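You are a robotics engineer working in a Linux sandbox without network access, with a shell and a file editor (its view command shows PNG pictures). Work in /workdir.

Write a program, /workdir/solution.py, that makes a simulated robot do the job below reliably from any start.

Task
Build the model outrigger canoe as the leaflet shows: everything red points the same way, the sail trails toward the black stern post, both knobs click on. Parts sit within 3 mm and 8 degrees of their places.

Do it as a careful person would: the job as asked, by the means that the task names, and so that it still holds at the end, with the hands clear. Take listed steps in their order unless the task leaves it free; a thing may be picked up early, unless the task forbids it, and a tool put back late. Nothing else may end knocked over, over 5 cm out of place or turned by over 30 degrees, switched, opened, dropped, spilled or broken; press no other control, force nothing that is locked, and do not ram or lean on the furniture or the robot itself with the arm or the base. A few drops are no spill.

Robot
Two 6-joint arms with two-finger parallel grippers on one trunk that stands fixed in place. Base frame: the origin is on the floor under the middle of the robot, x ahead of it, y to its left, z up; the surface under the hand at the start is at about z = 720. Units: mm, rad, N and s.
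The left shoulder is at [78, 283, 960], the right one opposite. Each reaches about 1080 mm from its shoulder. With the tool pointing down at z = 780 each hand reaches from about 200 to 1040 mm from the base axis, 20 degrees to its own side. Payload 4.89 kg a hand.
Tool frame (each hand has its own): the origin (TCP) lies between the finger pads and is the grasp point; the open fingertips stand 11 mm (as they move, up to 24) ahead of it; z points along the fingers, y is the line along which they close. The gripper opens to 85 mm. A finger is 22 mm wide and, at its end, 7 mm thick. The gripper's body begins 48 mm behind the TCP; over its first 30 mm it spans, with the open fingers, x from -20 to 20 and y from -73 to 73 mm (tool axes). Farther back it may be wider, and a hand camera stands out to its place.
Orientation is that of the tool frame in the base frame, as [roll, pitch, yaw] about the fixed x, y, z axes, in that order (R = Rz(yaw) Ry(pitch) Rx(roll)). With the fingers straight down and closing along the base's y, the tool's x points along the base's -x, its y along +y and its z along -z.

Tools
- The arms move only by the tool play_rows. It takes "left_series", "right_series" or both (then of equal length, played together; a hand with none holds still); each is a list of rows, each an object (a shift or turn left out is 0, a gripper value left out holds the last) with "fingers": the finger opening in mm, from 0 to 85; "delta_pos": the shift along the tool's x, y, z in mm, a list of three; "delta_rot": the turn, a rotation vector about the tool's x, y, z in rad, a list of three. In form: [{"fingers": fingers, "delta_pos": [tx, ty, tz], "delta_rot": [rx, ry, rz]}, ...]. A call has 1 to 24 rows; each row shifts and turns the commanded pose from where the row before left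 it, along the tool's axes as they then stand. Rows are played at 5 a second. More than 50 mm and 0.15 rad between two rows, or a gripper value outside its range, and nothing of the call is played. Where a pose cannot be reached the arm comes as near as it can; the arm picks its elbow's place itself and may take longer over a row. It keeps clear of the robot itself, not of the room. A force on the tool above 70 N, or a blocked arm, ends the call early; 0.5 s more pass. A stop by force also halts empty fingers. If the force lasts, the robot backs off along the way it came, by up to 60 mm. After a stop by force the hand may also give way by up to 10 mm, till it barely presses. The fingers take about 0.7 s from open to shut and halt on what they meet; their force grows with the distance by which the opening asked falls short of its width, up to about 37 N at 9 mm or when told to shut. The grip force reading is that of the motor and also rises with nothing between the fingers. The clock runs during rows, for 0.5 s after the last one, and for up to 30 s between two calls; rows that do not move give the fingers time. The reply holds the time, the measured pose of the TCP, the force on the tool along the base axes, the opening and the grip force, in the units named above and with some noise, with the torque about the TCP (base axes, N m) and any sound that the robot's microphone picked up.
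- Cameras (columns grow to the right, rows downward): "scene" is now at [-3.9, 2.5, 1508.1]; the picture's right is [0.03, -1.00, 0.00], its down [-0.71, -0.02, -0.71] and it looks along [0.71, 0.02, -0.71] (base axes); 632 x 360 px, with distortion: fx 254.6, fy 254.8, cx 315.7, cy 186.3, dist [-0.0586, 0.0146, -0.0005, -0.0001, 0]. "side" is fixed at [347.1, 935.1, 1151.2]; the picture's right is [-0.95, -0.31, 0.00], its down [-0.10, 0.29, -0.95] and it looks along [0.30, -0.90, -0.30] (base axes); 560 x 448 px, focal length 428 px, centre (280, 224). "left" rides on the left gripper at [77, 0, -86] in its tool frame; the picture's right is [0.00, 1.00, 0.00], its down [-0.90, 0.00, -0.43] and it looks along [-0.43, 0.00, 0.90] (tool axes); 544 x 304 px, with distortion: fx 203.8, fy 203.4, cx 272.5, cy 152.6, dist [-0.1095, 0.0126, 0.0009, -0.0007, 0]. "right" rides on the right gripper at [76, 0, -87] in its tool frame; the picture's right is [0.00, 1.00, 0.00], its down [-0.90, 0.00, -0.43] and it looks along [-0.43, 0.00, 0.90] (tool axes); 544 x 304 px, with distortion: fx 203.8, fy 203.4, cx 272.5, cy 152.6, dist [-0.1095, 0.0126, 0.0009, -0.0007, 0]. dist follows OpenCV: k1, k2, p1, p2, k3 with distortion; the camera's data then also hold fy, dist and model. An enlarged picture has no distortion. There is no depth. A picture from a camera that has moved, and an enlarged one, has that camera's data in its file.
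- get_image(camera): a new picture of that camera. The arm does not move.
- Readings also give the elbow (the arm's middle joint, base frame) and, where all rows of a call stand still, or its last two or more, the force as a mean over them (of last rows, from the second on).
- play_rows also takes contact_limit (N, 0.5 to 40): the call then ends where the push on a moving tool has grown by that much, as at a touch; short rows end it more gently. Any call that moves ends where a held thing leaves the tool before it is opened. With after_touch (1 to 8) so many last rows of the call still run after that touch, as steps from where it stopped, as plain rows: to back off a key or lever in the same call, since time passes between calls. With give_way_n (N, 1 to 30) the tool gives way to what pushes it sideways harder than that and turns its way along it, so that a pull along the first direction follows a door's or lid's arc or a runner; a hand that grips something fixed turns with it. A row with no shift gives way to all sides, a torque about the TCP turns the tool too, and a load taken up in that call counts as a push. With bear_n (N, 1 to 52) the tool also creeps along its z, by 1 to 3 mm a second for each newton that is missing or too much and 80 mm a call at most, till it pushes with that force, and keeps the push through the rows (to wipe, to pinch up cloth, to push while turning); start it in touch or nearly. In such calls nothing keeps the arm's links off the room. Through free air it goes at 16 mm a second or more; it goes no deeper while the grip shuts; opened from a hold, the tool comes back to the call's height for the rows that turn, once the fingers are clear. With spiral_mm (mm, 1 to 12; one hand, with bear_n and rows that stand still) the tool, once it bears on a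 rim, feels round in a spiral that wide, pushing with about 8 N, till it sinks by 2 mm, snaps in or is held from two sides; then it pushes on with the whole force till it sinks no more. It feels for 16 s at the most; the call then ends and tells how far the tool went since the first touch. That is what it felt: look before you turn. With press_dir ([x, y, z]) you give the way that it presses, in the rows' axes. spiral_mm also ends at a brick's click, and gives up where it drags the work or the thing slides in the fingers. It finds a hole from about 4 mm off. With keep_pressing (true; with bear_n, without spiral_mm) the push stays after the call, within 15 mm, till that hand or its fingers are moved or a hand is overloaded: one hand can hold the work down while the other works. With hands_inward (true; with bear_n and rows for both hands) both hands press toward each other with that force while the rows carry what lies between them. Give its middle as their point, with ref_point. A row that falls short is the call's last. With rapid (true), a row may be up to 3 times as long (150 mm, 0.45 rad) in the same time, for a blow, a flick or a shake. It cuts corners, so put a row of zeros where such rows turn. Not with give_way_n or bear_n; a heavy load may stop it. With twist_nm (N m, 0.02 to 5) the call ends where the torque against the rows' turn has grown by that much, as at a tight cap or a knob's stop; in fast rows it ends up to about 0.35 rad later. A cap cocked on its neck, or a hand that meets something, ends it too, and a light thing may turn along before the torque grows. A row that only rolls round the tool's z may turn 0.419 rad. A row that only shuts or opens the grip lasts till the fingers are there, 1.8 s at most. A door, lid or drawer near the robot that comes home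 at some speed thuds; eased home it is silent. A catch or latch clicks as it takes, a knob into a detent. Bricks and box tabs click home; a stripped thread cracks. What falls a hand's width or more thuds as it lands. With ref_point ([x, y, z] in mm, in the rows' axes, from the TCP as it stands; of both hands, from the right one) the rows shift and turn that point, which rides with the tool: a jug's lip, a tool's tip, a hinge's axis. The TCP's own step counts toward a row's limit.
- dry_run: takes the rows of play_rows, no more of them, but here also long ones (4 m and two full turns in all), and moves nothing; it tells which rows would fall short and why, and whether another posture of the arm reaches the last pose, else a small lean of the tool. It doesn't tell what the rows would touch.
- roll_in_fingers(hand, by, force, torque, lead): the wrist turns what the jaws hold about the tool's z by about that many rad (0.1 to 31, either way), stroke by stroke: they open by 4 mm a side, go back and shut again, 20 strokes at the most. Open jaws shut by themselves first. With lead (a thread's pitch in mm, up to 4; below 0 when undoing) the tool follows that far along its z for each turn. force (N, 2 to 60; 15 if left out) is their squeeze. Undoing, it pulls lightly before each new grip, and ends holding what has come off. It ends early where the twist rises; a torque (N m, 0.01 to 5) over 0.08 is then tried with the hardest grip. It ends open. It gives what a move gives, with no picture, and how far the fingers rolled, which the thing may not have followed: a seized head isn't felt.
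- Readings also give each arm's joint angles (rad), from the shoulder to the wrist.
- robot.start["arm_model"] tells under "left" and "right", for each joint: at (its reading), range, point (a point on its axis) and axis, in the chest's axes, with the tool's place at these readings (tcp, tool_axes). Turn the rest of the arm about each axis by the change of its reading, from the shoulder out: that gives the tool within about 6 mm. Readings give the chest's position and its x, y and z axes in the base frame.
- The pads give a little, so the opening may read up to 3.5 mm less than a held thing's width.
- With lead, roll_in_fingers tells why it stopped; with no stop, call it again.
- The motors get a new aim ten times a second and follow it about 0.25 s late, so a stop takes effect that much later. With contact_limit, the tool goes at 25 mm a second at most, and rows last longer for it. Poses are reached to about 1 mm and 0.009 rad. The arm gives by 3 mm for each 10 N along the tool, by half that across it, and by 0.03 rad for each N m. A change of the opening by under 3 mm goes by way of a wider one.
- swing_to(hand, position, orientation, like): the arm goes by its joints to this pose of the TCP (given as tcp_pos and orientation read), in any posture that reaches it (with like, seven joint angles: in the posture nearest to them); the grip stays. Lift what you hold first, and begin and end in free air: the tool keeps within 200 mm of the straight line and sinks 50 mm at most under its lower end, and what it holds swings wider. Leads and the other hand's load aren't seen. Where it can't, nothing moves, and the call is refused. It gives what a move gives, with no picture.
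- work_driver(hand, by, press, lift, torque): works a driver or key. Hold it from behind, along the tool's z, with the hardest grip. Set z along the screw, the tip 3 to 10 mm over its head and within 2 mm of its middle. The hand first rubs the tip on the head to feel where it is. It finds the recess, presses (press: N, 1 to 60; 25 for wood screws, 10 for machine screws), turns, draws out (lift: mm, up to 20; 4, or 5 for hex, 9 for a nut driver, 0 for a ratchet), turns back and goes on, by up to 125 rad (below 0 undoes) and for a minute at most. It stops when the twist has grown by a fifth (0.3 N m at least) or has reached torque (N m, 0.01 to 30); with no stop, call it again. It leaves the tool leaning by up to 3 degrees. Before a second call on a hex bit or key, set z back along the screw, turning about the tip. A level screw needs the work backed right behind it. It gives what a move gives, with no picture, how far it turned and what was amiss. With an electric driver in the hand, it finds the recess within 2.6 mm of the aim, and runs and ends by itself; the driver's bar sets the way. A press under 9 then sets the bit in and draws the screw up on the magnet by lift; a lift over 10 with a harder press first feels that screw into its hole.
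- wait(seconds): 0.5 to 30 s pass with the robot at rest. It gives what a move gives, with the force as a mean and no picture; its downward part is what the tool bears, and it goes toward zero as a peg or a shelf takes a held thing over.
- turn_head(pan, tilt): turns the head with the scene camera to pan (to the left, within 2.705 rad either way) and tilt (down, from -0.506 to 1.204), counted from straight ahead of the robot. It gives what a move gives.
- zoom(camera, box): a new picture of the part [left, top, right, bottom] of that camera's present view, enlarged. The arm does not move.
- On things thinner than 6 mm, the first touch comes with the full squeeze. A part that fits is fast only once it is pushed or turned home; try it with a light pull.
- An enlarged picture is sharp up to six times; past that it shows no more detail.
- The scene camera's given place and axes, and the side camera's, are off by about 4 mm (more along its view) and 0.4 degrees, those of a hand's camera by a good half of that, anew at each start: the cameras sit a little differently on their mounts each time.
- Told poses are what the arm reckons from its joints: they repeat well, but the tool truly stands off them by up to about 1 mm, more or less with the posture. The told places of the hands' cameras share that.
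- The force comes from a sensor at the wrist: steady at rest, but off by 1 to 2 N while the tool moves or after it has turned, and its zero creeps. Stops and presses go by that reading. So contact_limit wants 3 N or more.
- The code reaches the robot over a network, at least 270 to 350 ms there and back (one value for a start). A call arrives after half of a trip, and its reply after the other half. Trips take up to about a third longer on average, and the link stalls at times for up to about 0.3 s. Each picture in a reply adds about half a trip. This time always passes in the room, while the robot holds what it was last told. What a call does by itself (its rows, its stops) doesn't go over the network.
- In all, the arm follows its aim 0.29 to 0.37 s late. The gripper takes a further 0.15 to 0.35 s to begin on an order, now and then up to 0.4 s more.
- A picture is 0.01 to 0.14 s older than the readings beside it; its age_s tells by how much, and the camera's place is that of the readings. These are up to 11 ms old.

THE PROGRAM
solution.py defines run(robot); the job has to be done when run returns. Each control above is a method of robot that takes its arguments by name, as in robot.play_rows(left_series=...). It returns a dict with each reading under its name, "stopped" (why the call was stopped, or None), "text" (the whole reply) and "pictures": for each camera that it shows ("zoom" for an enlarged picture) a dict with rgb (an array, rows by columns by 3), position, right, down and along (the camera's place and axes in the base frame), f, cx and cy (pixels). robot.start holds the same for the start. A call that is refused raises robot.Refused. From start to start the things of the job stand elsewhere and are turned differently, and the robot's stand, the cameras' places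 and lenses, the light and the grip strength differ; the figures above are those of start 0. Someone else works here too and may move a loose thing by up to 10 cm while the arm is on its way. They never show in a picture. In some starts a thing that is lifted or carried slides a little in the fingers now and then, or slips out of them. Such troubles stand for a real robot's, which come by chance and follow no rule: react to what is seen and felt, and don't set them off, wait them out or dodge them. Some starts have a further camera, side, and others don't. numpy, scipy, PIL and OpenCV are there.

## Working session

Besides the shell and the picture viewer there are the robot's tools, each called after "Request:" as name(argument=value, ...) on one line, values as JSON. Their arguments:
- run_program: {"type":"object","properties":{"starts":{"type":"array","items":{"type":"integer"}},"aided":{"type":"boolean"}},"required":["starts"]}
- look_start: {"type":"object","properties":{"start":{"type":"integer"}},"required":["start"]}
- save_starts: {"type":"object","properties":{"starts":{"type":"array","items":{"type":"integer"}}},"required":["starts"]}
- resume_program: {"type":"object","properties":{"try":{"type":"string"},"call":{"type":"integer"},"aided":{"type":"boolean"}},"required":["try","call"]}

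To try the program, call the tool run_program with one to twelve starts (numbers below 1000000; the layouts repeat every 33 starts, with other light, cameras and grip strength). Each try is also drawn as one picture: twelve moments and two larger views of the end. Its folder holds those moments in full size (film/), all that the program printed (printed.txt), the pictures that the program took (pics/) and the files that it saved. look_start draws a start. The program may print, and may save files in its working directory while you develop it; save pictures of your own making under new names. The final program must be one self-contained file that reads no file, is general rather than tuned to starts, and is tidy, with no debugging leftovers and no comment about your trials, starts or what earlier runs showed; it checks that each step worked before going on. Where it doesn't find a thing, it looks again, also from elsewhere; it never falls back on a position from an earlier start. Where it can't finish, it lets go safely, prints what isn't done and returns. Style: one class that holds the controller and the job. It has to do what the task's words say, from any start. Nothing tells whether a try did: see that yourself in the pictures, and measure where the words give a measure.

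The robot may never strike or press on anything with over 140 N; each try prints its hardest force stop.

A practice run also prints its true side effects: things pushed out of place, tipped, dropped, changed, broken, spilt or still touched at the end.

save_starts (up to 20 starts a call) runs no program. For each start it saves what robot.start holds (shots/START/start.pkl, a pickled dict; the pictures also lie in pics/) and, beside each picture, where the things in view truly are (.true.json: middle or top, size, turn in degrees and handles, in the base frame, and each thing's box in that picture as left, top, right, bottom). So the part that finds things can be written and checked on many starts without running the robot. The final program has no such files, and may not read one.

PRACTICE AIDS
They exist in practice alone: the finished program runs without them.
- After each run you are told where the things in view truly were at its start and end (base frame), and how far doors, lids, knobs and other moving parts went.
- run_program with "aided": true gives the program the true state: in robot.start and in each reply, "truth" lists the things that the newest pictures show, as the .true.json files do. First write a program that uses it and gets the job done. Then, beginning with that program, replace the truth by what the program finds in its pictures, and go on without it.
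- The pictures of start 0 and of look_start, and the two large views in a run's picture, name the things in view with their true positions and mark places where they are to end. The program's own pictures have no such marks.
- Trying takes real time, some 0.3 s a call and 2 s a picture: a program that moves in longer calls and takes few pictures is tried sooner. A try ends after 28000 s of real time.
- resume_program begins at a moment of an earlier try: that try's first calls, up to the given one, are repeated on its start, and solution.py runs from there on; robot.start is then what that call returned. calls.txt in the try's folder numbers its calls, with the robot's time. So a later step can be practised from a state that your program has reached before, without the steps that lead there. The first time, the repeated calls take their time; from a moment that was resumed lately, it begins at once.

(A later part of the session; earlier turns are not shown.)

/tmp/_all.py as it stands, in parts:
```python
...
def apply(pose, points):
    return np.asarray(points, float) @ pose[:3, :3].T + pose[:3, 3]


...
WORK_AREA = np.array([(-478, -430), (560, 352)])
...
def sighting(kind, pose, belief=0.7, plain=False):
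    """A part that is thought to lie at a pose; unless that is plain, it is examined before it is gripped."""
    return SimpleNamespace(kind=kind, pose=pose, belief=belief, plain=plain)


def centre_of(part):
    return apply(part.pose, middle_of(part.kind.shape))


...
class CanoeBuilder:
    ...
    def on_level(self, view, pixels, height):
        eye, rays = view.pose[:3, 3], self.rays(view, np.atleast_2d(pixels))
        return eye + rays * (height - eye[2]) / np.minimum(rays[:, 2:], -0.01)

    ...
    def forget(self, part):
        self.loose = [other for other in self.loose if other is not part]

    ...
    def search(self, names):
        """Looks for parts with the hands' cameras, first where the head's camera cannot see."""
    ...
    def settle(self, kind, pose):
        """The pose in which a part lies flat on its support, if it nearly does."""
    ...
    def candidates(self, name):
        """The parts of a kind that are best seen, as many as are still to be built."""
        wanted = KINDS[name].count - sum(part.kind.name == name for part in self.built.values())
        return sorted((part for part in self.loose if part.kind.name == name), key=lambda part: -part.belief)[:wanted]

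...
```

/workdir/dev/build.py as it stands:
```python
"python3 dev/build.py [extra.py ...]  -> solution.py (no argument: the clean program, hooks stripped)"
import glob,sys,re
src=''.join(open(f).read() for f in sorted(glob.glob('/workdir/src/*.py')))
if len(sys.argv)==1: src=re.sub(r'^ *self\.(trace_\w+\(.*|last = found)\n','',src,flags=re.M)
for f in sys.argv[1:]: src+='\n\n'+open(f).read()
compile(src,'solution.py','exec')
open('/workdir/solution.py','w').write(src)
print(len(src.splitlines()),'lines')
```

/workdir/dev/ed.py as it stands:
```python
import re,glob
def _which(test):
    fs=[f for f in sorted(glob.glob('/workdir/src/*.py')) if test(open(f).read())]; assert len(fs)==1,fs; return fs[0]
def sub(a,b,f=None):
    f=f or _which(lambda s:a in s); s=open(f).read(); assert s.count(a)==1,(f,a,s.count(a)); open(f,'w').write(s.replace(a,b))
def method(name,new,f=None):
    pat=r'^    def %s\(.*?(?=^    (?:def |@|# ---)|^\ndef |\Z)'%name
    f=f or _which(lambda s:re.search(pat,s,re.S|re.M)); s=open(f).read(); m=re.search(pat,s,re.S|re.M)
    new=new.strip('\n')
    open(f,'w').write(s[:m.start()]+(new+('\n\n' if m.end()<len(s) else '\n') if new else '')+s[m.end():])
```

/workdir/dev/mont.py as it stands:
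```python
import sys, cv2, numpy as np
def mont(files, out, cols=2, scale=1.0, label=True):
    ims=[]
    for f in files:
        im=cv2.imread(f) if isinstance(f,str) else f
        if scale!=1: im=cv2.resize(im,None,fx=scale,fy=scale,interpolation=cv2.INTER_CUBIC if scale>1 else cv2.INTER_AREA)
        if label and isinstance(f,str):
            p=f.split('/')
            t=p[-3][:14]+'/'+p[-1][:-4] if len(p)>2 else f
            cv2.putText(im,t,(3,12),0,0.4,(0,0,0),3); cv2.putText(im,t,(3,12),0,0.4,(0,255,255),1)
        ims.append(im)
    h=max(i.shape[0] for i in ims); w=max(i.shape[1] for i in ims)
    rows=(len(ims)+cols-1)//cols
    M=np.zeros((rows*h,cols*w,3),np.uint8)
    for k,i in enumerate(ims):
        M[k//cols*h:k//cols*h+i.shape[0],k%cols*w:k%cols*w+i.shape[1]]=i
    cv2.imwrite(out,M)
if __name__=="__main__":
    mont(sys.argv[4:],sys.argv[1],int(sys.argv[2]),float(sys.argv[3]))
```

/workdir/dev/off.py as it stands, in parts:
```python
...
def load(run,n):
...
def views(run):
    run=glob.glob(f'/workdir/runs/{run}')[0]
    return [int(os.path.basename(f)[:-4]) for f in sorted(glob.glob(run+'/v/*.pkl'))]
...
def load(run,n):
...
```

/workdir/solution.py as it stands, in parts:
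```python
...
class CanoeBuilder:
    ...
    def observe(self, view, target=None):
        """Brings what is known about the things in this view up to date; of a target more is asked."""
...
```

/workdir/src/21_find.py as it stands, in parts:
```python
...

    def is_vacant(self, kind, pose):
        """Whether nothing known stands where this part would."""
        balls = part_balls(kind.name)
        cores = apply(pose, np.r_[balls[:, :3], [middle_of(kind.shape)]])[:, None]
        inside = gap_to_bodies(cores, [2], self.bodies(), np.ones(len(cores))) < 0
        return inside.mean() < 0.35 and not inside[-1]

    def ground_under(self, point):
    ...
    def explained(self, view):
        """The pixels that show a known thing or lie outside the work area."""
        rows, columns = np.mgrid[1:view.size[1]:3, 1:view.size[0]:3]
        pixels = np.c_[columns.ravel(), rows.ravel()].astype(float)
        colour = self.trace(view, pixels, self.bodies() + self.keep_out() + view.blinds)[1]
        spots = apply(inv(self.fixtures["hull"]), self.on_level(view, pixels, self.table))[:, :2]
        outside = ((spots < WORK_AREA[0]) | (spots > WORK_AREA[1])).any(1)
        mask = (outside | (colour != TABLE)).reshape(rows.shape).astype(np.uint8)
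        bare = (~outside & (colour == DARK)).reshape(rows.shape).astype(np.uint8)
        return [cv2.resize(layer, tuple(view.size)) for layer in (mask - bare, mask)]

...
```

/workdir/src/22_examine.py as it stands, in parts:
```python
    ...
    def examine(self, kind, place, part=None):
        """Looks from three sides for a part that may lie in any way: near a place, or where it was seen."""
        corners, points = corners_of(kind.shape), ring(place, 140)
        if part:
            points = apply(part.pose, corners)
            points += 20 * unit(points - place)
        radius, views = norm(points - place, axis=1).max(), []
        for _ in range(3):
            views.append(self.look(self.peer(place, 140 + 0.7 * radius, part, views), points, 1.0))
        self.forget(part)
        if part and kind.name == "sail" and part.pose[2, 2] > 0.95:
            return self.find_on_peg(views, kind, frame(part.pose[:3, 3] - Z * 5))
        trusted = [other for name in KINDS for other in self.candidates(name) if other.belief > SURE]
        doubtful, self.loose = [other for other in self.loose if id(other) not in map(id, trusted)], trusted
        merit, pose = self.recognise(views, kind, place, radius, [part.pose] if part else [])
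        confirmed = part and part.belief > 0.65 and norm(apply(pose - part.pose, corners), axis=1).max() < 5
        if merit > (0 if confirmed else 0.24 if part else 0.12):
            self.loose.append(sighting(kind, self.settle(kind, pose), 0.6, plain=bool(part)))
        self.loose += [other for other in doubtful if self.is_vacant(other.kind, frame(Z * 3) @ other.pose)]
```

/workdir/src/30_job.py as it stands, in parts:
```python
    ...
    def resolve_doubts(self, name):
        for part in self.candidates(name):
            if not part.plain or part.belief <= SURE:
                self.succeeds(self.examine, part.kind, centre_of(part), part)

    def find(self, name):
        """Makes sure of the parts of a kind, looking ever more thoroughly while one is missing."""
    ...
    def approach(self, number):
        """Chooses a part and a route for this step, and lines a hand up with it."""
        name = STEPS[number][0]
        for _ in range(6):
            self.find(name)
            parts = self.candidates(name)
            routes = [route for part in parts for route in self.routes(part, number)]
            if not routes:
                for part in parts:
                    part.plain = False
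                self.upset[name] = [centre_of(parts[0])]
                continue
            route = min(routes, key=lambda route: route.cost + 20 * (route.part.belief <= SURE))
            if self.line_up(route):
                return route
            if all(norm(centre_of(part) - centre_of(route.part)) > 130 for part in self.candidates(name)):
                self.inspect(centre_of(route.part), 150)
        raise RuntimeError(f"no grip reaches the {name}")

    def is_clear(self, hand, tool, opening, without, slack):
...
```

```bash
cd /workdir && cat > /tmp/e.py <<'E'
exec(open('/workdir/dev/ed.py').read())
sub('''    def is_vacant(self, kind, pose):
        """Whether nothing known stands where this part would."""''','''    def in_work_area(self, points):
        spots = apply(inv(self.fixtures["hull"]), points)[..., :2]
        return ((spots > WORK_AREA[0]) & (spots < WORK_AREA[1])).all(-1)

    def is_vacant(self, kind, pose):
        """Whether this part would lie in the work area, where nothing known stands."""''')
sub('''        return inside.mean() < 0.35 and not inside[-1]
''','''        return inside.mean() < 0.35 and not inside[-1] and self.in_work_area(cores[-1, 0])
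''')
sub('''        spots = apply(inv(self.fixtures["hull"]), self.on_level(view, pixels, self.table))[:, :2]
        outside = ((spots < WORK_AREA[0]) | (spots > WORK_AREA[1])).any(1)
''','''        outside = ~self.in_work_area(self.on_level(view, pixels, self.table))
''')
sub('''        if merit > (0 if confirmed else 0.24 if part else 0.12):
            self.loose.append(sighting(kind, self.settle(kind, pose), 0.6, plain=bool(part)))
''','''        found = sighting(kind, self.settle(kind, pose), 0.6, plain=bool(part))
        if merit > (0 if confirmed else 0.24 if part else 0.12) and self.in_work_area(centre_of(found)):
            self.loose.append(found)
''')
sub('''        """Chooses a part and a route for this step, and lines a hand up with it."""
''','''        """Chooses a part and a route for this step, and lines a hand up with it.

        What no grip reaches may be a false sighting, so the part is then sought afresh.
        """
''')
sub('''        raise RuntimeError(f"no grip reaches the {name}")
''','''        for part in self.candidates(name):
            self.forget(part)
        self.search([name])
        raise RuntimeError(f"no grip reaches the {name}")
''')
E
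python3 /tmp/e.py && python3 dev/build.py && cat > /tmp/a.py <<'E'
import json,glob,numpy as np
L=[]
for d in sorted(glob.glob('/workdir/shots/*')):
    T={}
    for f in glob.glob(d+'/**/*.true.json',recursive=True):
        j=json.load(open(f)); j=j if isinstance(j,list) else j.get('things',j)
        for t in j: T[t['name'],tuple(t['centre'])]=t
    h=[k[1] for k in T if k[0]=='canoe hull']
    if not h: print('nohull',d); continue
    h=h[0]
    for (n,c),t in T.items():
        if n in('outrigger float','boom knob','canoe seat','strut','boom','prow board','stern post','mast','sail'):
            L.append((h[1]-c[1],c[0]-h[0]-50))
L=np.array(L); print(len(L),np.sort(L,0)[[0,1,2,-3,-2,-1]])
E
python3 /tmp/a.py
```

```text
2055 lines
nohull /workdir/shots/19
nohull /workdir/shots/3
nohull /workdir/shots/4
202 [[-445. -322.]
 [-435. -318.]
 [-434. -312.]
 [ 416.  209.]
 [ 422.  238.]
 [ 443.  290.]]
```

```bash
cd /workdir && cat > /tmp/e.py <<'E'
exec(open('/workdir/dev/ed.py').read())
sub('''    def in_work_area(self, points):
''','''    def in_work_area(self, points, margin=15):
''')
sub('''((spots > WORK_AREA[0]) & (spots < WORK_AREA[1])).all(-1)''','''((spots > WORK_AREA[0] - margin) & (spots < WORK_AREA[1] + margin)).all(-1)''')
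sub('''~self.in_work_area(self.on_level(view, pixels, self.table))''','''~self.in_work_area(self.on_level(view, pixels, self.table), margin=0)''')
E
python3 /tmp/e.py && python3 dev/build.py && awk 'length>120' solution.py; cat > /tmp/a.py <<'E'
exec(open('/workdir/dev/off.py').read())
for r in ('023_start26','030_start141'):
  for n in views(r)[1:5]:
    b,v,d=load(r,n); b.upset={}; b.trail=[]; b.trace_fixture=lambda *a:0
    b.observe(v); print(r,n,[(p.kind.name,round(float(p.belief),2)) for p in b.loose])
E
OMP_NUM_THREADS=1 python3 /tmp/a.py; sed -n '/    def pick(self/,/def measure_joint/p' solution.py
```

```text
2055 lines
023_start26 6 [('stern post', 0.84), ('sail', 0.9), ('prow board', 0.73), ('mast', 0.45), ('strut', 0.71), ('strut', 0.54)]
023_start26 7 [('stern post', 0.85), ('sail', 0.9), ('prow board', 0.73), ('mast', 0.47), ('strut', 0.75), ('strut', 0.55), ('seat', 0.39), ('knob', 0.94)]
023_start26 8 [('stern post', 0.85), ('sail', 0.9), ('prow board', 0.73), ('mast', 0.47), ('strut', 0.75), ('strut', 0.55), ('knob', 0.94), ('boom', 0.74), ('knob', 0.96)]
023_start26 9 [('stern post', 0.85), ('sail', 0.9), ('prow board', 0.73), ('mast', 0.71), ('strut', 0.75), ('strut', 0.55), ('knob', 0.94), ('boom', 0.75), ('knob', 0.95)]
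030_start141 6 [('mast', 0.91), ('stern post', 0.88), ('sail', 0.88), ('strut', 0.66)]
030_start141 7 [('mast', 0.91), ('stern post', 0.88), ('sail', 0.88), ('strut', 0.73), ('seat', 0.71), ('knob', 0.96), ('knob', 0.89)]
030_start141 8 [('mast', 0.91), ('stern post', 0.88), ('sail', 0.88), ('strut', 0.73), ('seat', 0.71), ('knob', 0.96), ('knob', 0.88), ('float', 0.77), ('boom', 0.57)]
030_start141 9 [('mast', 0.91), ('stern post', 0.88), ('sail', 0.88), ('strut', 0.73), ('seat', 0.71), ('knob', 0.96), ('knob', 0.88), ('float', 0.8), ('boom', 0.56), ('prow board', 0.77), ('strut', 0.7)]
    def pick(self, route):
        self.forget(route.part)
        self.held = self.grasp(route.hand, route.part.kind, route.tool, route.grip, route.width)
        if self.feel(route.hand, frame(Z * 22) @ route.tool, 5, 9):
            self.release()
            raise RuntimeError(f"the {route.part.kind.name} does not come free")
        self.glide(route.hand, frame(Z * LIFT) @ route.tool)
        self.holding()

    def held_pose(self):
        return self.tool(self.held.hand) @ inv(self.held.grip)

    def measure_grip(self, views):
        """Finds how the part sits between the fingers; it takes clear signs to believe in a slide or a spin."""
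        held, tool, pose = self.held, self.tool(self.held.hand), self.held_pose()
        pinch = apply(tool, Z * (fingertip(held.width) - 5))
        seen_from = axes_frame(pinch, tool[:3, 1], pinch - views[0].pose[:3, 3])
        upright = frame(pinch - pose[:3, 3]) @ pose
        depth = 1 if len(views) == 1 else 3
        guesses = (((0.9, 0.3, 0.3 * depth, 0.006 * depth, 0.012 * depth, 0.01 * depth), seen_from),
                   ((3.5, 0.5, 1.2 * depth, 0.02, 0.12, 0.06), seen_from),
                   ((0.6, 0.6, 0.6, 0.01, 0.01, 0.15), upright))
        fits = [self.fit(views, held.kind.shape, pose, spread, self.bodies(), pivot) for spread, pivot in guesses]
        benefit = 0.03 if held.kind.name == "boom" else 0.14 / depth
        found = max(fits, key=lambda found: found.support + benefit * (found is fits[0]))
        if found.support > 0.25:
            held.grip = inv(found.pose) @ tool
        return found

    def release(self, next_hold=None):
        hand, width = self.held.hand, self.held.width
        self.set_fingers(hand, min(max(opening_for(width) - 2, self.opening(hand) + 5), 85))
        self.held = next_hold
        self.glide(hand, self.aim[hand] @ frame(-Z * BACK_OFF), 8)

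    def lay_aside(self):
        """Lowers whatever is between the fingers to a free spot, however it hangs, and lets go."""
        hand, tool = self.held.hand, self.tool(self.held.hand)
        corners = apply(self.held_pose(), corners_of(self.held.kind.shape))
        tool = frame(self.free_spots()[0] - (*corners[:, :2].mean(0), corners[:, 2].min())) @ tool
        self.travel(hand, frame(Z * 60) @ tool)
        self.feel(hand, frame(Z * -20) @ tool, 2, 4)
        self.release()

    def set_down(self, number):
        """Lays the held part on the table, if possible so that the next grip for its step will be easy."""
        held = self.held
        stage = self.best_stage(held.hand, held, number, held.grip[None], [held.width], 0)
        if not (np.isfinite(stage.cost) and self.is_firm(held)):
            return self.lay_aside()
        self.travel(held.hand, frame(Z * LIFT) @ stage.tool)
        self.holding()
        self.feel(held.hand, frame(Z * -1) @ stage.tool, 2, 4)
        self.loose.append(sighting(held.kind, stage.pose))
        self.release()

    def hand_over(self, number):
        """Passes the held part to the other hand, in a grip that can build it in."""
        held, taker = self.held, OTHER[self.held.hand]
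        meeting = self.best_meeting(held.hand, held, number, held.grip[None], [held.width], 0)
        if not np.isfinite(meeting.cost):
            raise RuntimeError(f"the {held.kind.name} cannot be handed over")
        self.travel(held.hand, meeting.tool)
        self.set_fingers(taker, opening_for(meeting.width))
        self.travel(taker, self.held_pose() @ meeting.grip @ frame(-Z * BACK_OFF))
        self.holding()
        corners = apply(self.held_pose(), corners_of(held.kind.shape))
        self.measure_grip([self.look(hand, corners, 1.4) for hand in (taker, held.hand)])
        hold = self.grasp(taker, held.kind, self.held_pose() @ meeting.grip, meeting.grip, meeting.width)
        self.release(hold)
        self.park(held.hand)

    def view_joint(self, hand, number, pose):
        """A view of a step's place and of its part, which is at this pose."""
        corners, place = corners_of(SHAPES[STEPS[number][0]]), self.place_of(number)
        near = self.tool(hand)[:3, 3]
        points = near + np.clip(np.r_[apply(pose, corners), apply(place, corners)] - near, -95, 95)
        return self.look(hand, np.r_[points, ring(place[:3, 3], 45)], 1.2)

    def fit_canoe(self, view, number, spread, pivot):
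        """Where this view shows the hull and what is built on it to be, leaving out one step's part."""
        hull = self.fixtures["hull"]
        canoe = HULL + [solid(piece.colour, apply(inv(hull) @ part.pose, piece.points))
                        for step, part in self.built.items() if step != number for piece in part.kind.shape]
        others = [(part.kind.shape, part.pose) for step, part in self.built.items() if step == number]
        others += [(self.held.kind.shape, self.held_pose())] if self.held else []
        return self.fit([view], canoe, hull, spread, others, pivot)

    def view_canoe(self):
        """The head's view of the canoe, with the camera's place corrected by how it shows the hull."""
        hull = self.fixtures["hull"]
        view = self.look("scene", apply(hull, [(-200, -130, 10), (200, -130, 10), (0, 0, 340)]), 1.0)
        middle = apply(hull, middle_of(HULL))
        sight = axes_frame(middle, Y, middle - view.pose[:3, 3])
        for play in (3, 1):
            found = self.fit_canoe(view, None, (play, play, 4 * play, 1e-3, 1e-3, 0.003), sight)
            view.pose = hull @ inv(found.pose) @ view.pose
        return view

    def measure_place(self, view, number):
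        """Where this view shows a step's place to be; it takes clear signs to believe that the stand has slid."""
        pivot = frame(self.place_of(number)[:3, 3])
        stayed, slid = (self.fit_canoe(view, number, (play, play, 0.5, 1e-4, 1e-4, 0.004 * play), pivot)
                        for play in (1, 6))
        found = slid if slid.support > stayed.support + 0.08 else stayed
        if found.support < 0.3:
            raise RuntimeError("the canoe is not where it was")
        self.move_fixture("hull", axes_frame((*found.pose[:2, 3], self.table), found.pose[:3, 1], Z))
        return found.pose @ frame(STEPS[number][1])

    def measure_joint(self, number):
```

```bash
cd /workdir && cp solution.py dev/keep/clean_032.py && rm -rf dev/keep/src_032 && cp -r src dev/keep/src_032
```

```text
(no output)
```

Request:
run_program(starts=[158,166,167,168,169,170,171,172,173,174,176,183])

```text
start 158: the program ran to its end; ended at 752 s after 299 calls; force stops 0; side effects: none; picture: runs/032_start158/film.png
truly, at the start (base frame, mm): outrigger float middle [602.0, -392.0, 731.0], turned -178.0 degrees; strut middle [913.0, 84.0, 743.0], turned -118.0 degrees; boom middle [944.0, -457.0, 725.0], turned -5.0 degrees; strut middle [924.0, 148.0, 743.0], turned 37.0 degrees; boom middle [581.0, -248.0, 725.0], turned 167.0 degrees; canoe seat middle [927.0, -214.0, 724.0], turned -78.0 degrees; prow board middle [1063.0, 193.0, 726.0], turned -123.0 degrees; stern post middle [767.0, 242.0, 779.0], turned -91.0 degrees; mast middle [657.0, 259.0, 777.0], turned -91.0 degrees; sail middle [827.0, 259.0, 855.0], turned -91.0 degrees; boom knob middle [833.0, -426.0, 728.0], turned -24.0 degrees; boom knob middle [760.0, -302.0, 728.0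], turned 126.0 degrees; parts block middle [717.0, 258.0, 746.0], turned -91.0 degrees
truly, at the end (base frame, mm): outrigger float middle [720.0, -100.0, 755.0], turned -90.0 degrees; strut middle [720.0, -10.0, 777.0], turned 154.0 degrees; boom middle [778.0, -150.0, 793.0], turned 90.0 degrees; strut middle [720.0, -150.0, 777.0], turned 3.0 degrees; boom middle [778.0, -10.0, 793.0], turned 90.0 degrees; canoe seat middle [836.0, -54.0, 792.0], turned -90.0 degrees; prow board middle [835.0, -254.0, 798.0], turned -90.0 degrees; stern post middle [835.0, 85.0, 825.0], turned -90.0 degrees; mast middle [835.0, -104.0, 817.0], turned -118.0 degrees; sail middle [835.0, -55.0, 948.0], turned -89.0 degrees; boom knob middle [835.0, -150.0, 807.0], turned 2.0 degrees; boom knob middle [835.0, -10.0, 807.0], turned 26.0 degrees; pink coral middle [709.0, -623.0, 753.0], turned -90.0 degrees; green coral middle [709.0, -567.0, 749.0], turned -90.0 degrees; ballast weight middle [690.0, -715.0, 728.0], turned -90.0 degrees; yellow coral middle [763.0, -623.0, 761.0], turned -40.0 degrees
the canoe is built

start 166: the program ran to its end; ended at 664 s after 285 calls; force stops 0; side effects: none; picture: runs/032_start166/film.png
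truly, at the start (base frame, mm): outrigger float middle [931.0, -310.0, 731.0], turned -158.0 degrees; strut middle [884.0, 123.0, 743.0], turned -130.0 degrees; boom middle [625.0, -165.0, 725.0], turned 100.0 degrees; strut middle [611.0, -46.0, 743.0], turned 175.0 degrees; boom middle [639.0, -286.0, 725.0], turned 105.0 degrees; canoe seat middle [750.0, -176.0, 724.0], turned -141.0 degrees; prow board middle [534.0, 316.0, 726.0], turned 42.0 degrees; stern post middle [816.0, 354.0, 779.0], turned -81.0 degrees; mast middle [705.0, 352.0, 777.0], turned -81.0 degrees; sail middle [873.0, 382.0, 855.0], turned -81.0 degrees; boom knob middle [816.0, -206.0, 728.0], turned 84.0 degrees; boom knob middle [870.0, -22.0, 728.0], turned 68.0 degrees; parts block middle [765.0, 361.0, 746.0], turned -81.0 degrees; canoe hull middle [735.0, 70.0, 764.0], turned -90.0 degrees; green coral middle [659.0, -417.0, 749.0], turned -90.0 degrees; purple coral middle [713.0, -418.0, 757.0], turned -90.0 degrees
truly, at the end (base frame, mm): outrigger float middle [670.0, 50.0, 755.0], turned -90.0 degrees; strut middle [670.0, 140.0, 777.0], turned -162.0 degrees; boom middle [728.0, 140.0, 793.0], turned 90.0 degrees; strut middle [670.0, 1.0, 777.0], turned 172.0 degrees; boom middle [727.0, 1.0, 793.0], turned 90.0 degrees; canoe seat middle [786.0, 96.0, 792.0], turned -90.0 degrees; prow board middle [785.0, -104.0, 798.0], turned -90.0 degrees; stern post middle [785.0, 235.0, 825.0], turned -90.0 degrees; mast middle [785.0, 46.0, 817.0], turned -105.0 degrees; sail middle [785.0, 97.0, 948.0], turned -90.0 degrees; boom knob middle [785.0, 140.0, 807.0], turned 98.0 degrees; boom knob middle [785.0, 0.0, 807.0], turned 104.0 degrees; ballast weight middle [640.0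, -565.0, 728.0], turned -90.0 degrees; pink coral middle [659.0, -473.0, 753.0], turned -90.0 degrees; green coral middle [659.0, -417.0, 749.0], turned -90.0 degrees; yellow coral middle [713.0, -473.0, 761.0], turned -40.0 degrees
the canoe is built

start 167: the program ran to its end; ended at 948 s after 408 calls; force stops 0; side effects: none; picture: runs/032_start167/film.png
truly, at the start (base frame, mm): outrigger float middle [593.0, -327.0, 731.0], turned -9.0 degrees; strut middle [487.0, 472.0, 743.0], turned -52.0 degrees; boom middle [545.0, -166.0, 725.0], turned 86.0 degrees; strut middle [780.0, 485.0, 727.0], turned -8.0 degrees; boom middle [617.0, -249.0, 725.0], turned -74.0 degrees; canoe seat middle [759.0, -204.0, 724.0], turned -13.0 degrees; prow board middle [524.0, 360.0, 726.0], turned -118.0 degrees; stern post middle [765.0, 356.0, 779.0], turned -97.0 degrees; mast middle [658.0, 384.0, 777.0], turned -97.0 degrees; sail middle [827.0, 366.0, 855.0], turned -97.0 degrees; boom knob middle [874.0, -222.0, 728.0], turned 14.0 degrees; boom knob middle [914.0, -204.0, 728.0], turned -104.0 degrees; canoe hull middle [685.0, 70.0, 764.0], turned -90.0 degrees; parts block middle [717.0, 377.0, 746.0], turned -97.0 degrees; leaflet middle [947.0, 60.0, 853.0], turned -92.0 degrees
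truly, at the end (base frame, mm): outrigger float middle [620.0, 50.0, 755.0], turned -90.0 degrees; strut middle [620.0, 0.0, 777.0], turned -86.0 degrees; boom middle [677.0, 140.0, 793.0], turned 90.0 degrees; strut middle [620.0, 140.0, 777.0], turned 165.0 degrees; boom middle [677.0, 0.0, 793.0], turned -90.0 degrees; canoe seat middle [735.0, 96.0, 792.0], turned 90.0 degrees; prow board middle [735.0, -104.0, 798.0], turned -90.0 degrees; stern post middle [735.0, 235.0, 825.0], turned -90.0 degrees; mast middle [735.0, 46.0, 817.0], turned -121.0 degrees; sail middle [734.0, 95.0, 948.0], turned -90.0 degrees; boom knob middle [735.0, 140.0, 807.0], turned -3.0 degrees; boom knob middle [735.0, 0.0, 807.0], turned -34.0 degrees; ballast weight middle [590.0, -565.0, 728.0], turned -90.0 degrees; pink coral middle [609.0, -473.0, 753.0], turned -90.0 degrees; yellow coral middle [663.0, -473.0, 761.0], turned -40.0 degrees; green coral middle [609.0, -417.0, 749.0], turned -90.0 degrees
the left hand was stopped in row 17 (left hand): the held thing left the tool; the commanded pose is now the measured one
the sail has slipped
the fingers did not get hold of the sail
the left hand was stopped in row 23 (left hand): the held thing left the tool; the commanded pose is now the measured one
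the sail has slipped
the canoe is built

start 168: the program ran to its end; ended at 800 s after 350 calls; force stops 0; side effects: none; picture: runs/032_start168/film.png
truly, at the start (base frame, mm): outrigger float middle [1046.0, -343.0, 731.0], turned 113.0 degrees; strut middle [1006.0, 300.0, 743.0], turned -121.0 degrees; boom middle [597.0, -180.0, 725.0], turned -91.0 degrees; strut middle [625.0, 61.0, 743.0], turned -116.0 degrees; boom middle [755.0, -309.0, 725.0], turned 88.0 degrees; canoe seat middle [858.0, -234.0, 724.0], turned 92.0 degrees; prow board middle [547.0, 241.0, 726.0], turned 124.0 degrees; stern post middle [845.0, 320.0, 779.0], turned -90.0 degrees; mast middle [735.0, 335.0, 777.0], turned -90.0 degrees; sail middle [905.0, 338.0, 855.0], turned -90.0 degrees; boom knob middle [914.0, -129.0, 728.0], turned -136.0 degrees; boom knob middle [861.0, -309.0, 728.0], turned 106.0 degrees; green coral middle [709.0, -467.0, 749.0], turned -90.0 degrees; canoe hull middle [785.0, 20.0, 764.0], turned -90.0 degrees; parts block middle [795.0, 335.0, 746.0], turned -90.0 degrees; purple coral middle [763.0, -468.0, 757.0], turned -90.0 degrees
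truly, at the end (base frame, mm): outrigger float middle [720.0, -1.0, 755.0], turned -90.0 degrees; strut middle [720.0, 89.0, 777.0], turned -139.0 degrees; boom middle [777.0, 90.0, 793.0], turned -90.0 degrees; strut middle [720.0, -50.0, 777.0], turned -127.0 degrees; boom middle [778.0, -50.0, 793.0], turned 90.0 degrees; canoe seat middle [835.0, 46.0, 792.0], turned 90.0 degrees; prow board middle [835.0, -154.0, 798.0], turned -90.0 degrees; stern post middle [835.0, 185.0, 825.0], turned -90.0 degrees; mast middle [834.0, -4.0, 817.0], turned -133.0 degrees; sail middle [835.0, 47.0, 947.0], turned -92.0 degrees; boom knob middle [835.0, -50.0, 807.0], turned -122.0 degrees; boom knob middle [835.0, 90.0, 807.0], turned 47.0 degrees; pink coral middle [709.0, -523.0, 753.0], turned -90.0 degrees; ballast weight middle [690.0, -615.0, 728.0], turned -90.0 degrees; green coral middle [709.0, -467.0, 749.0], turned -90.0 degrees; yellow coral middle [763.0, -523.0, 761.0], turned -40.0 degrees
the canoe is built

start 169: the program ran to its end; ended at 879 s after 364 calls; force stops 0; side effects: none; picture: runs/032_start169/film.png
truly, at the start (base frame, mm): outrigger float middle [837.0, -491.0, 731.0], turned -1.0 degrees; strut middle [960.0, 116.0, 743.0], turned 113.0 degrees; boom middle [561.0, -223.0, 725.0], turned -11.0 degrees; strut middle [909.0, 279.0, 743.0], turned -7.0 degrees; boom middle [726.0, -389.0, 725.0], turned -124.0 degrees; canoe seat middle [844.0, -383.0, 724.0], turned 134.0 degrees; prow board middle [978.0, 34.0, 726.0], turned 92.0 degrees; stern post middle [805.0, 161.0, 779.0], turned -93.0 degrees; mast middle [696.0, 181.0, 777.0], turned -93.0 degrees; sail middle [866.0, 176.0, 855.0], turned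 -93.0 degrees; boom knob middle [728.0, -557.0, 728.0], turned 102.0 degrees; parts block middle [756.0, 178.0, 746.0], turned -93.0 degrees
truly, at the end (base frame, mm): outrigger float middle [770.0, -150.0, 755.0], turned -90.0 degrees; strut middle [770.0, -60.0, 777.0], turned 103.0 degrees; boom middle [827.0, -200.0, 793.0], turned -90.0 degrees; strut middle [770.0, -200.0, 777.0], turned 6.0 degrees; boom middle [827.0, -60.0, 793.0], turned -90.0 degrees; canoe seat middle [885.0, -104.0, 792.0], turned 90.0 degrees; prow board middle [884.0, -305.0, 798.0], turned -91.0 degrees; stern post middle [885.0, 34.0, 825.0], turned -90.0 degrees; mast middle [885.0, -154.0, 817.0], turned -119.0 degrees; sail middle [887.0, -105.0, 948.0], turned -90.0 degrees; boom knob middle [885.0, -200.0, 807.0], turned -50.0 degrees; boom knob middle [885.0, -60.0, 807.0], turned 165.0 degrees; green coral middle [759.0, -617.0, 749.0], turned -90.0 degrees; pink coral middle [759.0, -673.0, 753.0], turned -90.0 degrees; ballast weight middle [740.0, -765.0, 728.0], turned -90.0 degrees; purple coral middle [813.0, -618.0, 757.0], turned -90.0 degrees
the hull cannot be measured
the canoe is built

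start 170: the program ran to its end; ended at 660 s after 279 calls; force stops 0; side effects: none; picture: runs/032_start170/film.png
truly, at the start (base frame, mm): outrigger float middle [1038.0, -429.0, 731.0], turned 14.0 degrees; strut middle [708.0, -51.0, 743.0], turned -38.0 degrees; boom middle [635.0, -117.0, 725.0], turned 158.0 degrees; strut middle [679.0, 72.0, 743.0], turned -91.0 degrees; boom middle [673.0, -290.0, 725.0], turned 34.0 degrees; canoe seat middle [812.0, -323.0, 724.0], turned -150.0 degrees; prow board middle [908.0, 196.0, 726.0], turned 1.0 degrees; stern post middle [831.0, 299.0, 779.0], turned -85.0 degrees; mast middle [720.0, 303.0, 777.0], turned -85.0 degrees; sail middle [889.0, 323.0, 855.0], turned -84.0 degrees; boom knob middle [1054.0, -337.0, 728.0], turned 114.0 degrees; boom knob middle [918.0, -293.0, 728.0], turned -56.0 degrees; parts block middle [780.0, 309.0, 746.0], turned -85.0 degrees
truly, at the end (base frame, mm): outrigger float middle [770.0, -50.0, 755.0], turned -90.0 degrees; strut middle [770.0, 40.0, 777.0], turned -113.0 degrees; boom middle [828.0, 40.0, 793.0], turned -90.0 degrees; strut middle [770.0, -100.0, 777.0], turned -103.0 degrees; boom middle [828.0, -100.0, 793.0], turned 90.0 degrees; canoe seat middle [885.0, -4.0, 792.0], turned -90.0 degrees; prow board middle [885.0, -204.0, 798.0], turned -90.0 degrees; stern post middle [885.0, 135.0, 825.0], turned -90.0 degrees; mast middle [885.0, -54.0, 817.0], turned -150.0 degrees; sail middle [886.0, -5.0, 948.0], turned -89.0 degrees; boom knob middle [885.0, -100.0, 807.0], turned 110.0 degrees; boom knob middle [885.0, 40.0, 807.0], turned -79.0 degrees; pink coral middle [759.0, -573.0, 753.0], turned -90.0 degrees; green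 coral middle [759.0, -517.0, 749.0], turned -90.0 degrees; ballast weight middle [740.0, -665.0, 728.0], turned -90.0 degrees; yellow coral middle [813.0, -573.0, 761.0], turned -40.0 degrees
the canoe is built

start 171: the program ran to its end; ended at 772 s after 324 calls; force stops 0; side effects: none; picture: runs/032_start171/film.png
truly, at the start (base frame, mm): outrigger float middle [777.0, -344.0, 731.0], turned 5.0 degrees; strut middle [810.0, 446.0, 743.0], turned -93.0 degrees; boom middle [599.0, -78.0, 725.0], turned 166.0 degrees; strut middle [463.0, 271.0, 743.0], turned -32.0 degrees; boom middle [707.0, -237.0, 725.0], turned 119.0 degrees; canoe seat middle [868.0, -83.0, 724.0], turned 12.0 degrees; prow board middle [692.0, 421.0, 726.0], turned 0.0 degrees; stern post middle [801.0, 319.0, 779.0], turned -90.0 degrees; mast middle [691.0, 334.0, 777.0], turned -90.0 degrees; sail middle [861.0, 337.0, 855.0], turned -90.0 degrees; boom knob middle [634.0, -402.0, 728.0], turned -6.0 degrees; boom knob middle [764.0, -396.0, 728.0], turned -144.0 degrees; canoe hull middle [735.0, 20.0, 764.0], turned -90.0 degrees; parts block middle [751.0, 334.0, 746.0], turned -90.0 degrees
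truly, at the end (base frame, mm): outrigger float middle [670.0, 0.0, 755.0], turned -90.0 degrees; strut middle [671.0, 90.0, 777.0], turned -93.0 degrees; boom middle [728.0, 90.0, 793.0], turned 90.0 degrees; strut middle [670.0, -50.0, 777.0], turned -62.0 degrees; boom middle [727.0, -50.0, 793.0], turned 90.0 degrees; canoe seat middle [785.0, 45.0, 792.0], turned 90.0 degrees; prow board middle [785.0, -154.0, 798.0], turned -90.0 degrees; stern post middle [785.0, 185.0, 825.0], turned -90.0 degrees; mast middle [785.0, -4.0, 817.0], turned -119.0 degrees; sail middle [786.0, 45.0, 948.0], turned -90.0 degrees; boom knob middle [785.0, -50.0, 807.0], turned 68.0 degrees; boom knob middle [785.0, 90.0, 807.0], turned 150.0 degrees; pink coral middle [659.0, -523.0, 753.0], turned -90.0 degrees; ballast weight middle [640.0, -615.0, 728.0], turned -90.0 degrees; green coral middle [659.0, -467.0, 749.0], turned -90.0 degrees; yellow coral middle [713.0, -523.0, 761.0], turned -40.0 degrees
the left hand was stopped in row 1 (left hand): the held thing left the tool; the commanded pose is now the measured one
the boom has slipped
the canoe is built

start 172: the program ran to its end; ended at 707 s after 308 calls; force stops 0; side effects: none; picture: runs/032_start172/film.png
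truly, at the start (base frame, mm): outrigger float middle [733.0, -384.0, 731.0], turned 174.0 degrees; strut middle [578.0, 141.0, 743.0], turned -46.0 degrees; boom middle [620.0, -287.0, 725.0], turned -88.0 degrees; strut middle [726.0, 405.0, 743.0], turned -168.0 degrees; boom middle [690.0, -322.0, 725.0], turned 91.0 degrees; canoe seat middle [844.0, -304.0, 724.0], turned -179.0 degrees; prow board middle [994.0, 286.0, 726.0], turned -92.0 degrees; stern post middle [795.0, 270.0, 779.0], turned -90.0 degrees; mast middle [685.0, 285.0, 777.0], turned -90.0 degrees; sail middle [855.0, 288.0, 855.0], turned -90.0 degrees; boom knob middle [713.0, -443.0, 728.0], turned -44.0 degrees; boom knob middle [523.0, -154.0, 728.0], turned -172.0 degrees; parts block middle [745.0, 285.0, 746.0], turned -90.0 degrees; canoe hull middle [735.0, -30.0, 764.0], turned -90.0 degrees
truly, at the end (base frame, mm): outrigger float middle [670.0, -50.0, 755.0], turned -90.0 degrees; strut middle [670.0, -101.0, 777.0], turned -66.0 degrees; boom middle [728.0, -100.0, 793.0], turned -90.0 degrees; strut middle [670.0, 40.0, 777.0], turned 163.0 degrees; boom middle [727.0, 40.0, 793.0], turned 90.0 degrees; canoe seat middle [785.0, -4.0, 792.0], turned -90.0 degrees; prow board middle [785.0, -204.0, 798.0], turned -90.0 degrees; stern post middle [785.0, 135.0, 825.0], turned -90.0 degrees; mast middle [785.0, -54.0, 817.0], turned -119.0 degrees; sail middle [786.0, -5.0, 948.0], turned -90.0 degrees; boom knob middle [785.0, 40.0, 807.0], turned -111.0 degrees; boom knob middle [785.0, -100.0, 807.0], turned -156.0 degrees; pink coral middle [659.0, -573.0, 753.0], turned -90.0 degrees; green coral middle [659.0, -517.0, 749.0], turned -90.0 degrees; ballast weight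 middle [640.0, -665.0, 728.0], turned -90.0 degrees; yellow coral middle [713.0, -573.0, 761.0], turned -40.0 degrees
the canoe is built

start 173: the program ran to its end; ended at 658 s after 288 calls; force stops 0; side effects: none; picture: runs/032_start173/film.png
truly, at the start (base frame, mm): outrigger float middle [934.0, -411.0, 731.0], turned -159.0 degrees; strut middle [510.0, 257.0, 743.0], turned -101.0 degrees; boom middle [732.0, -391.0, 725.0], turned 168.0 degrees; strut middle [599.0, 164.0, 743.0], turned 165.0 degrees; boom middle [580.0, -229.0, 725.0], turned 16.0 degrees; canoe seat middle [885.0, -285.0, 724.0], turned -101.0 degrees; prow board middle [778.0, 404.0, 726.0], turned -126.0 degrees; stern post middle [801.0, 260.0, 779.0], turned -86.0 degrees; mast middle [691.0, 268.0, 777.0], turned -86.0 degrees; sail middle [860.0, 281.0, 855.0], turned -86.0 degrees; boom knob middle [886.0, -159.0, 728.0], turned 29.0 degrees; boom knob middle [662.0, -278.0, 728.0], turned 116.0 degrees; canoe hull middle [735.0, -30.0, 764.0], turned -90.0 degrees; parts block middle [751.0, 271.0, 746.0], turned -86.0 degrees
truly, at the end (base frame, mm): outrigger float middle [670.0, -50.0, 755.0], turned -90.0 degrees; strut middle [670.0, 40.0, 777.0], turned -12.0 degrees; boom middle [728.0, 40.0, 793.0], turned -90.0 degrees; strut middle [670.0, -100.0, 777.0], turned 146.0 degrees; boom middle [727.0, -100.0, 793.0], turned 90.0 degrees; canoe seat middle [785.0, -4.0, 792.0], turned -90.0 degrees; prow board middle [786.0, -204.0, 798.0], turned -89.0 degrees; stern post middle [785.0, 135.0, 825.0], turned -90.0 degrees; mast middle [786.0, -54.0, 817.0], turned -106.0 degrees; sail middle [785.0, -3.0, 947.0], turned -90.0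 degrees; boom knob middle [785.0, -100.0, 807.0], turned 42.0 degrees; boom knob middle [785.0, 40.0, 807.0], turned 33.0 degrees; pink coral middle [659.0, -573.0, 753.0], turned -90.0 degrees; green coral middle [659.0, -517.0, 749.0], turned -90.0 degrees; ballast weight middle [640.0, -665.0, 728.0], turned -90.0 degrees; yellow coral middle [713.0, -573.0, 761.0], turned -40.0 degrees
the canoe is built

start 174: the program ran to its end; ended at 759 s after 320 calls; force stops 0; side effects: none; picture: runs/032_start174/film.png
truly, at the start (base frame, mm): outrigger float middle [685.0, -350.0, 731.0], turned -6.0 degrees; strut middle [550.0, 265.0, 743.0], turned -97.0 degrees; boom middle [620.0, -199.0, 725.0], turned 90.0 degrees; strut middle [910.0, 254.0, 743.0], turned 144.0 degrees; boom middle [651.0, -290.0, 725.0], turned -89.0 degrees; canoe seat middle [780.0, -265.0, 724.0], turned 175.0 degrees; prow board middle [494.0, 419.0, 726.0], turned 39.0 degrees; stern post middle [756.0, 352.0, 779.0], turned -97.0 degrees; mast middle [648.0, 380.0, 777.0], turned -97.0 degrees; sail middle [817.0, 363.0, 855.0], turned -97.0 degrees; boom knob middle [914.0, -271.0, 728.0], turned 152.0 degrees; boom knob middle [727.0, -227.0, 728.0], turned 27.0 degrees; parts block middle [708.0, 373.0, 746.0], turned -97.0 degrees; canoe hull middle [685.0, 20.0, 764.0], turned -90.0 degrees; green coral middle [609.0, -467.0, 749.0], turned -90.0 degrees
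truly, at the end (base frame, mm): outrigger float middle [620.0, 0.0, 755.0], turned -90.0 degrees; strut middle [620.0, -50.0, 777.0], turned -133.0 degrees; boom middle [677.0, -50.0, 793.0], turned 90.0 degrees; strut middle [621.0, 90.0, 777.0], turned 55.0 degrees; boom middle [678.0, 90.0, 793.0], turned -90.0 degrees; canoe seat middle [735.0, 46.0, 792.0], turned -90.0 degrees; prow board middle [735.0, -154.0, 798.0], turned -90.0 degrees; stern post middle [735.0, 186.0, 825.0], turned -90.0 degrees; mast middle [735.0, -4.0, 817.0], turned -121.0 degrees; sail middle [735.0, 45.0, 948.0], turned -91.0 degrees; boom knob middle [735.0, 90.0, 807.0], turned 93.0 degrees; boom knob middle [735.0, -50.0, 807.0], turned 35.0 degrees; pink coral middle [609.0, -523.0, 753.0], turned -90.0 degrees; ballast weight middle [590.0, -615.0, 728.0], turned -90.0 degrees; green coral middle [609.0, -467.0, 749.0], turned -90.0 degrees; yellow coral middle [663.0, -523.0, 761.0], turned -40.0 degrees
no camera can be brought to look there
the canoe is built

start 176: the program ran to its end; ended at 1371 s after 595 calls; force stops 0; side effects: none; picture: runs/032_start176/film.png
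truly, at the start (base frame, mm): outrigger float middle [661.0, -498.0, 731.0], turned -175.0 degrees; strut middle [750.0, 102.0, 743.0], turned -127.0 degrees; boom middle [631.0, -364.0, 725.0], turned -88.0 degrees; strut middle [558.0, 315.0, 743.0], turned -31.0 degrees; boom middle [606.0, -409.0, 725.0], turned -81.0 degrees; canoe seat middle [518.0, -177.0, 724.0], turned -3.0 degrees; prow board middle [560.0, 270.0, 726.0], turned -5.0 degrees; stern post middle [825.0, 220.0, 779.0], turned -87.0 degrees; mast middle [714.0, 229.0, 777.0], turned -87.0 degrees; sail middle [884.0, 242.0, 855.0], turned -87.0 degrees; boom knob middle [859.0, -251.0, 728.0], turned 1.0 degrees; boom knob middle [870.0, -206.0, 728.0], turned 34.0 degrees; canoe hull middle [735.0, -130.0, 764.0], turned -90.0 degrees; parts block middle [774.0, 232.0, 746.0], turned -87.0 degrees
truly, at the end (base frame, mm): outrigger float middle [694.0, -120.0, 755.0], turned -102.0 degrees; strut middle [684.0, -168.0, 777.0], turned -151.0 degrees; boom middle [740.0, -180.0, 793.0], turned 78.0 degrees; strut middle [712.0, -31.0, 777.0], turned 3.0 degrees; boom middle [768.0, -43.0, 793.0], turned -102.0 degrees; canoe seat middle [816.0, -98.0, 792.0], turned 78.0 degrees; prow board middle [776.0, -293.0, 798.0], turned -101.0 degrees; stern post middle [844.0, 39.0, 825.0], turned -101.0 degrees; mast middle [806.0, -146.0, 817.0], turned -144.0 degrees; sail middle [815.0, -97.0, 947.0], turned -102.0 degrees; boom knob middle [796.0, -192.0, 807.0], turned 2.0 degrees; boom knob middle [824.0, -55.0, 807.0], turned 12.0 degrees; green coral middle [659.0, -617.0, 749.0], turned -90.0 degrees; pink coral middle [659.0, -673.0, 753.0], turned -90.0 degrees; purple coral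 middle [713.0, -618.0, 757.0], turned -90.0 degrees; yellow coral middle [713.0, -673.0, 761.0], turned -40.0 degrees
the boom is not in its place
the boom does not go home
the canoe is not where it was
the boom is not in its place
the boom is not in its place
the canoe is built

start 183: the program ran to its end; ended at 679 s after 293 calls; force stops 0; side effects: none; picture: runs/032_start183/film.png
truly, at the start (base frame, mm): outrigger float middle [741.0, -337.0, 731.0], turned -2.0 degrees; strut middle [962.0, 427.0, 743.0], turned -100.0 degrees; boom middle [740.0, -240.0, 725.0], turned -90.0 degrees; strut middle [567.0, 363.0, 743.0], turned 140.0 degrees; boom middle [552.0, -217.0, 725.0], turned -107.0 degrees; canoe seat middle [827.0, -285.0, 724.0], turned 100.0 degrees; prow board middle [599.0, 241.0, 726.0], turned 112.0 degrees; stern post middle [851.0, 289.0, 779.0], turned -96.0 degrees; mast middle [743.0, 315.0, 777.0], turned -96.0 degrees; sail middle [912.0, 301.0, 855.0], turned -96.0 degrees; boom knob middle [955.0, -308.0, 728.0], turned 155.0 degrees; boom knob middle [623.0, -134.0, 728.0], turned 79.0 degrees; canoe hull middle [785.0, 20.0, 764.0], turned -90.0 degrees
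truly, at the end (base frame, mm): outrigger float middle [720.0, 0.0, 755.0], turned -90.0 degrees; strut middle [720.0, 91.0, 777.0], turned 156.0 degrees; boom middle [777.0, -49.0, 793.0], turned -90.0 degrees; strut middle [720.0, -49.0, 777.0], turned 111.0 degrees; boom middle [777.0, 91.0, 793.0], turned -90.0 degrees; canoe seat middle [835.0, 47.0, 792.0], turned 90.0 degrees; prow board middle [836.0, -154.0, 798.0], turned -90.0 degrees; stern post middle [835.0, 186.0, 825.0], turned -90.0 degrees; mast middle [835.0, -4.0, 817.0], turned -134.0 degrees; sail middle [837.0, 47.0, 947.0], turned -92.0 degrees; boom knob middle [835.0, -50.0, 807.0], turned 127.0 degrees; boom knob middle [835.0, 90.0, 807.0], turned 135.0 degrees; pink coral middle [709.0, -523.0, 753.0], turned -90.0 degrees; ballast weight middle [690.0, -615.0, 728.0], turned -90.0 degrees; green coral middle [709.0, -467.0, 749.0], turned -90.0 degrees; yellow coral middle [763.0, -523.0, 761.0], turned -40.0 degrees
the canoe is built
```

```bash
cd /workdir && cmp solution.py dev/keep/clean_032.py && cat dev/pp.py && ls runs/032_start176/pics/*zoom.png | wc -l && python3 dev/pp.py 032_start176 100 260 6 270
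```

```text
import sys; sys.path.insert(0,'/workdir/dev')
from mont import mont
import cv2,glob,os
run,a,b,cols,w=sys.argv[1],*map(int,sys.argv[2:6])
ims=[]
fs=sorted(glob.glob(f'/workdir/runs/{run}/pics/*_zoom.png'),key=lambda f:int(os.path.basename(f).split('_')[0]))
for f in fs:
    n=int(os.path.basename(f).split('_')[0])
    if a<=n<=b:
        im=cv2.imread(f); im=cv2.resize(im,(w,w*9//16),interpolation=cv2.INTER_AREA); cv2.putText(im,str(n),(3,14),0,.5,(0,255,255),1); ims.append(im)
mont(ims,'/tmp/m.png',cols)
193
```

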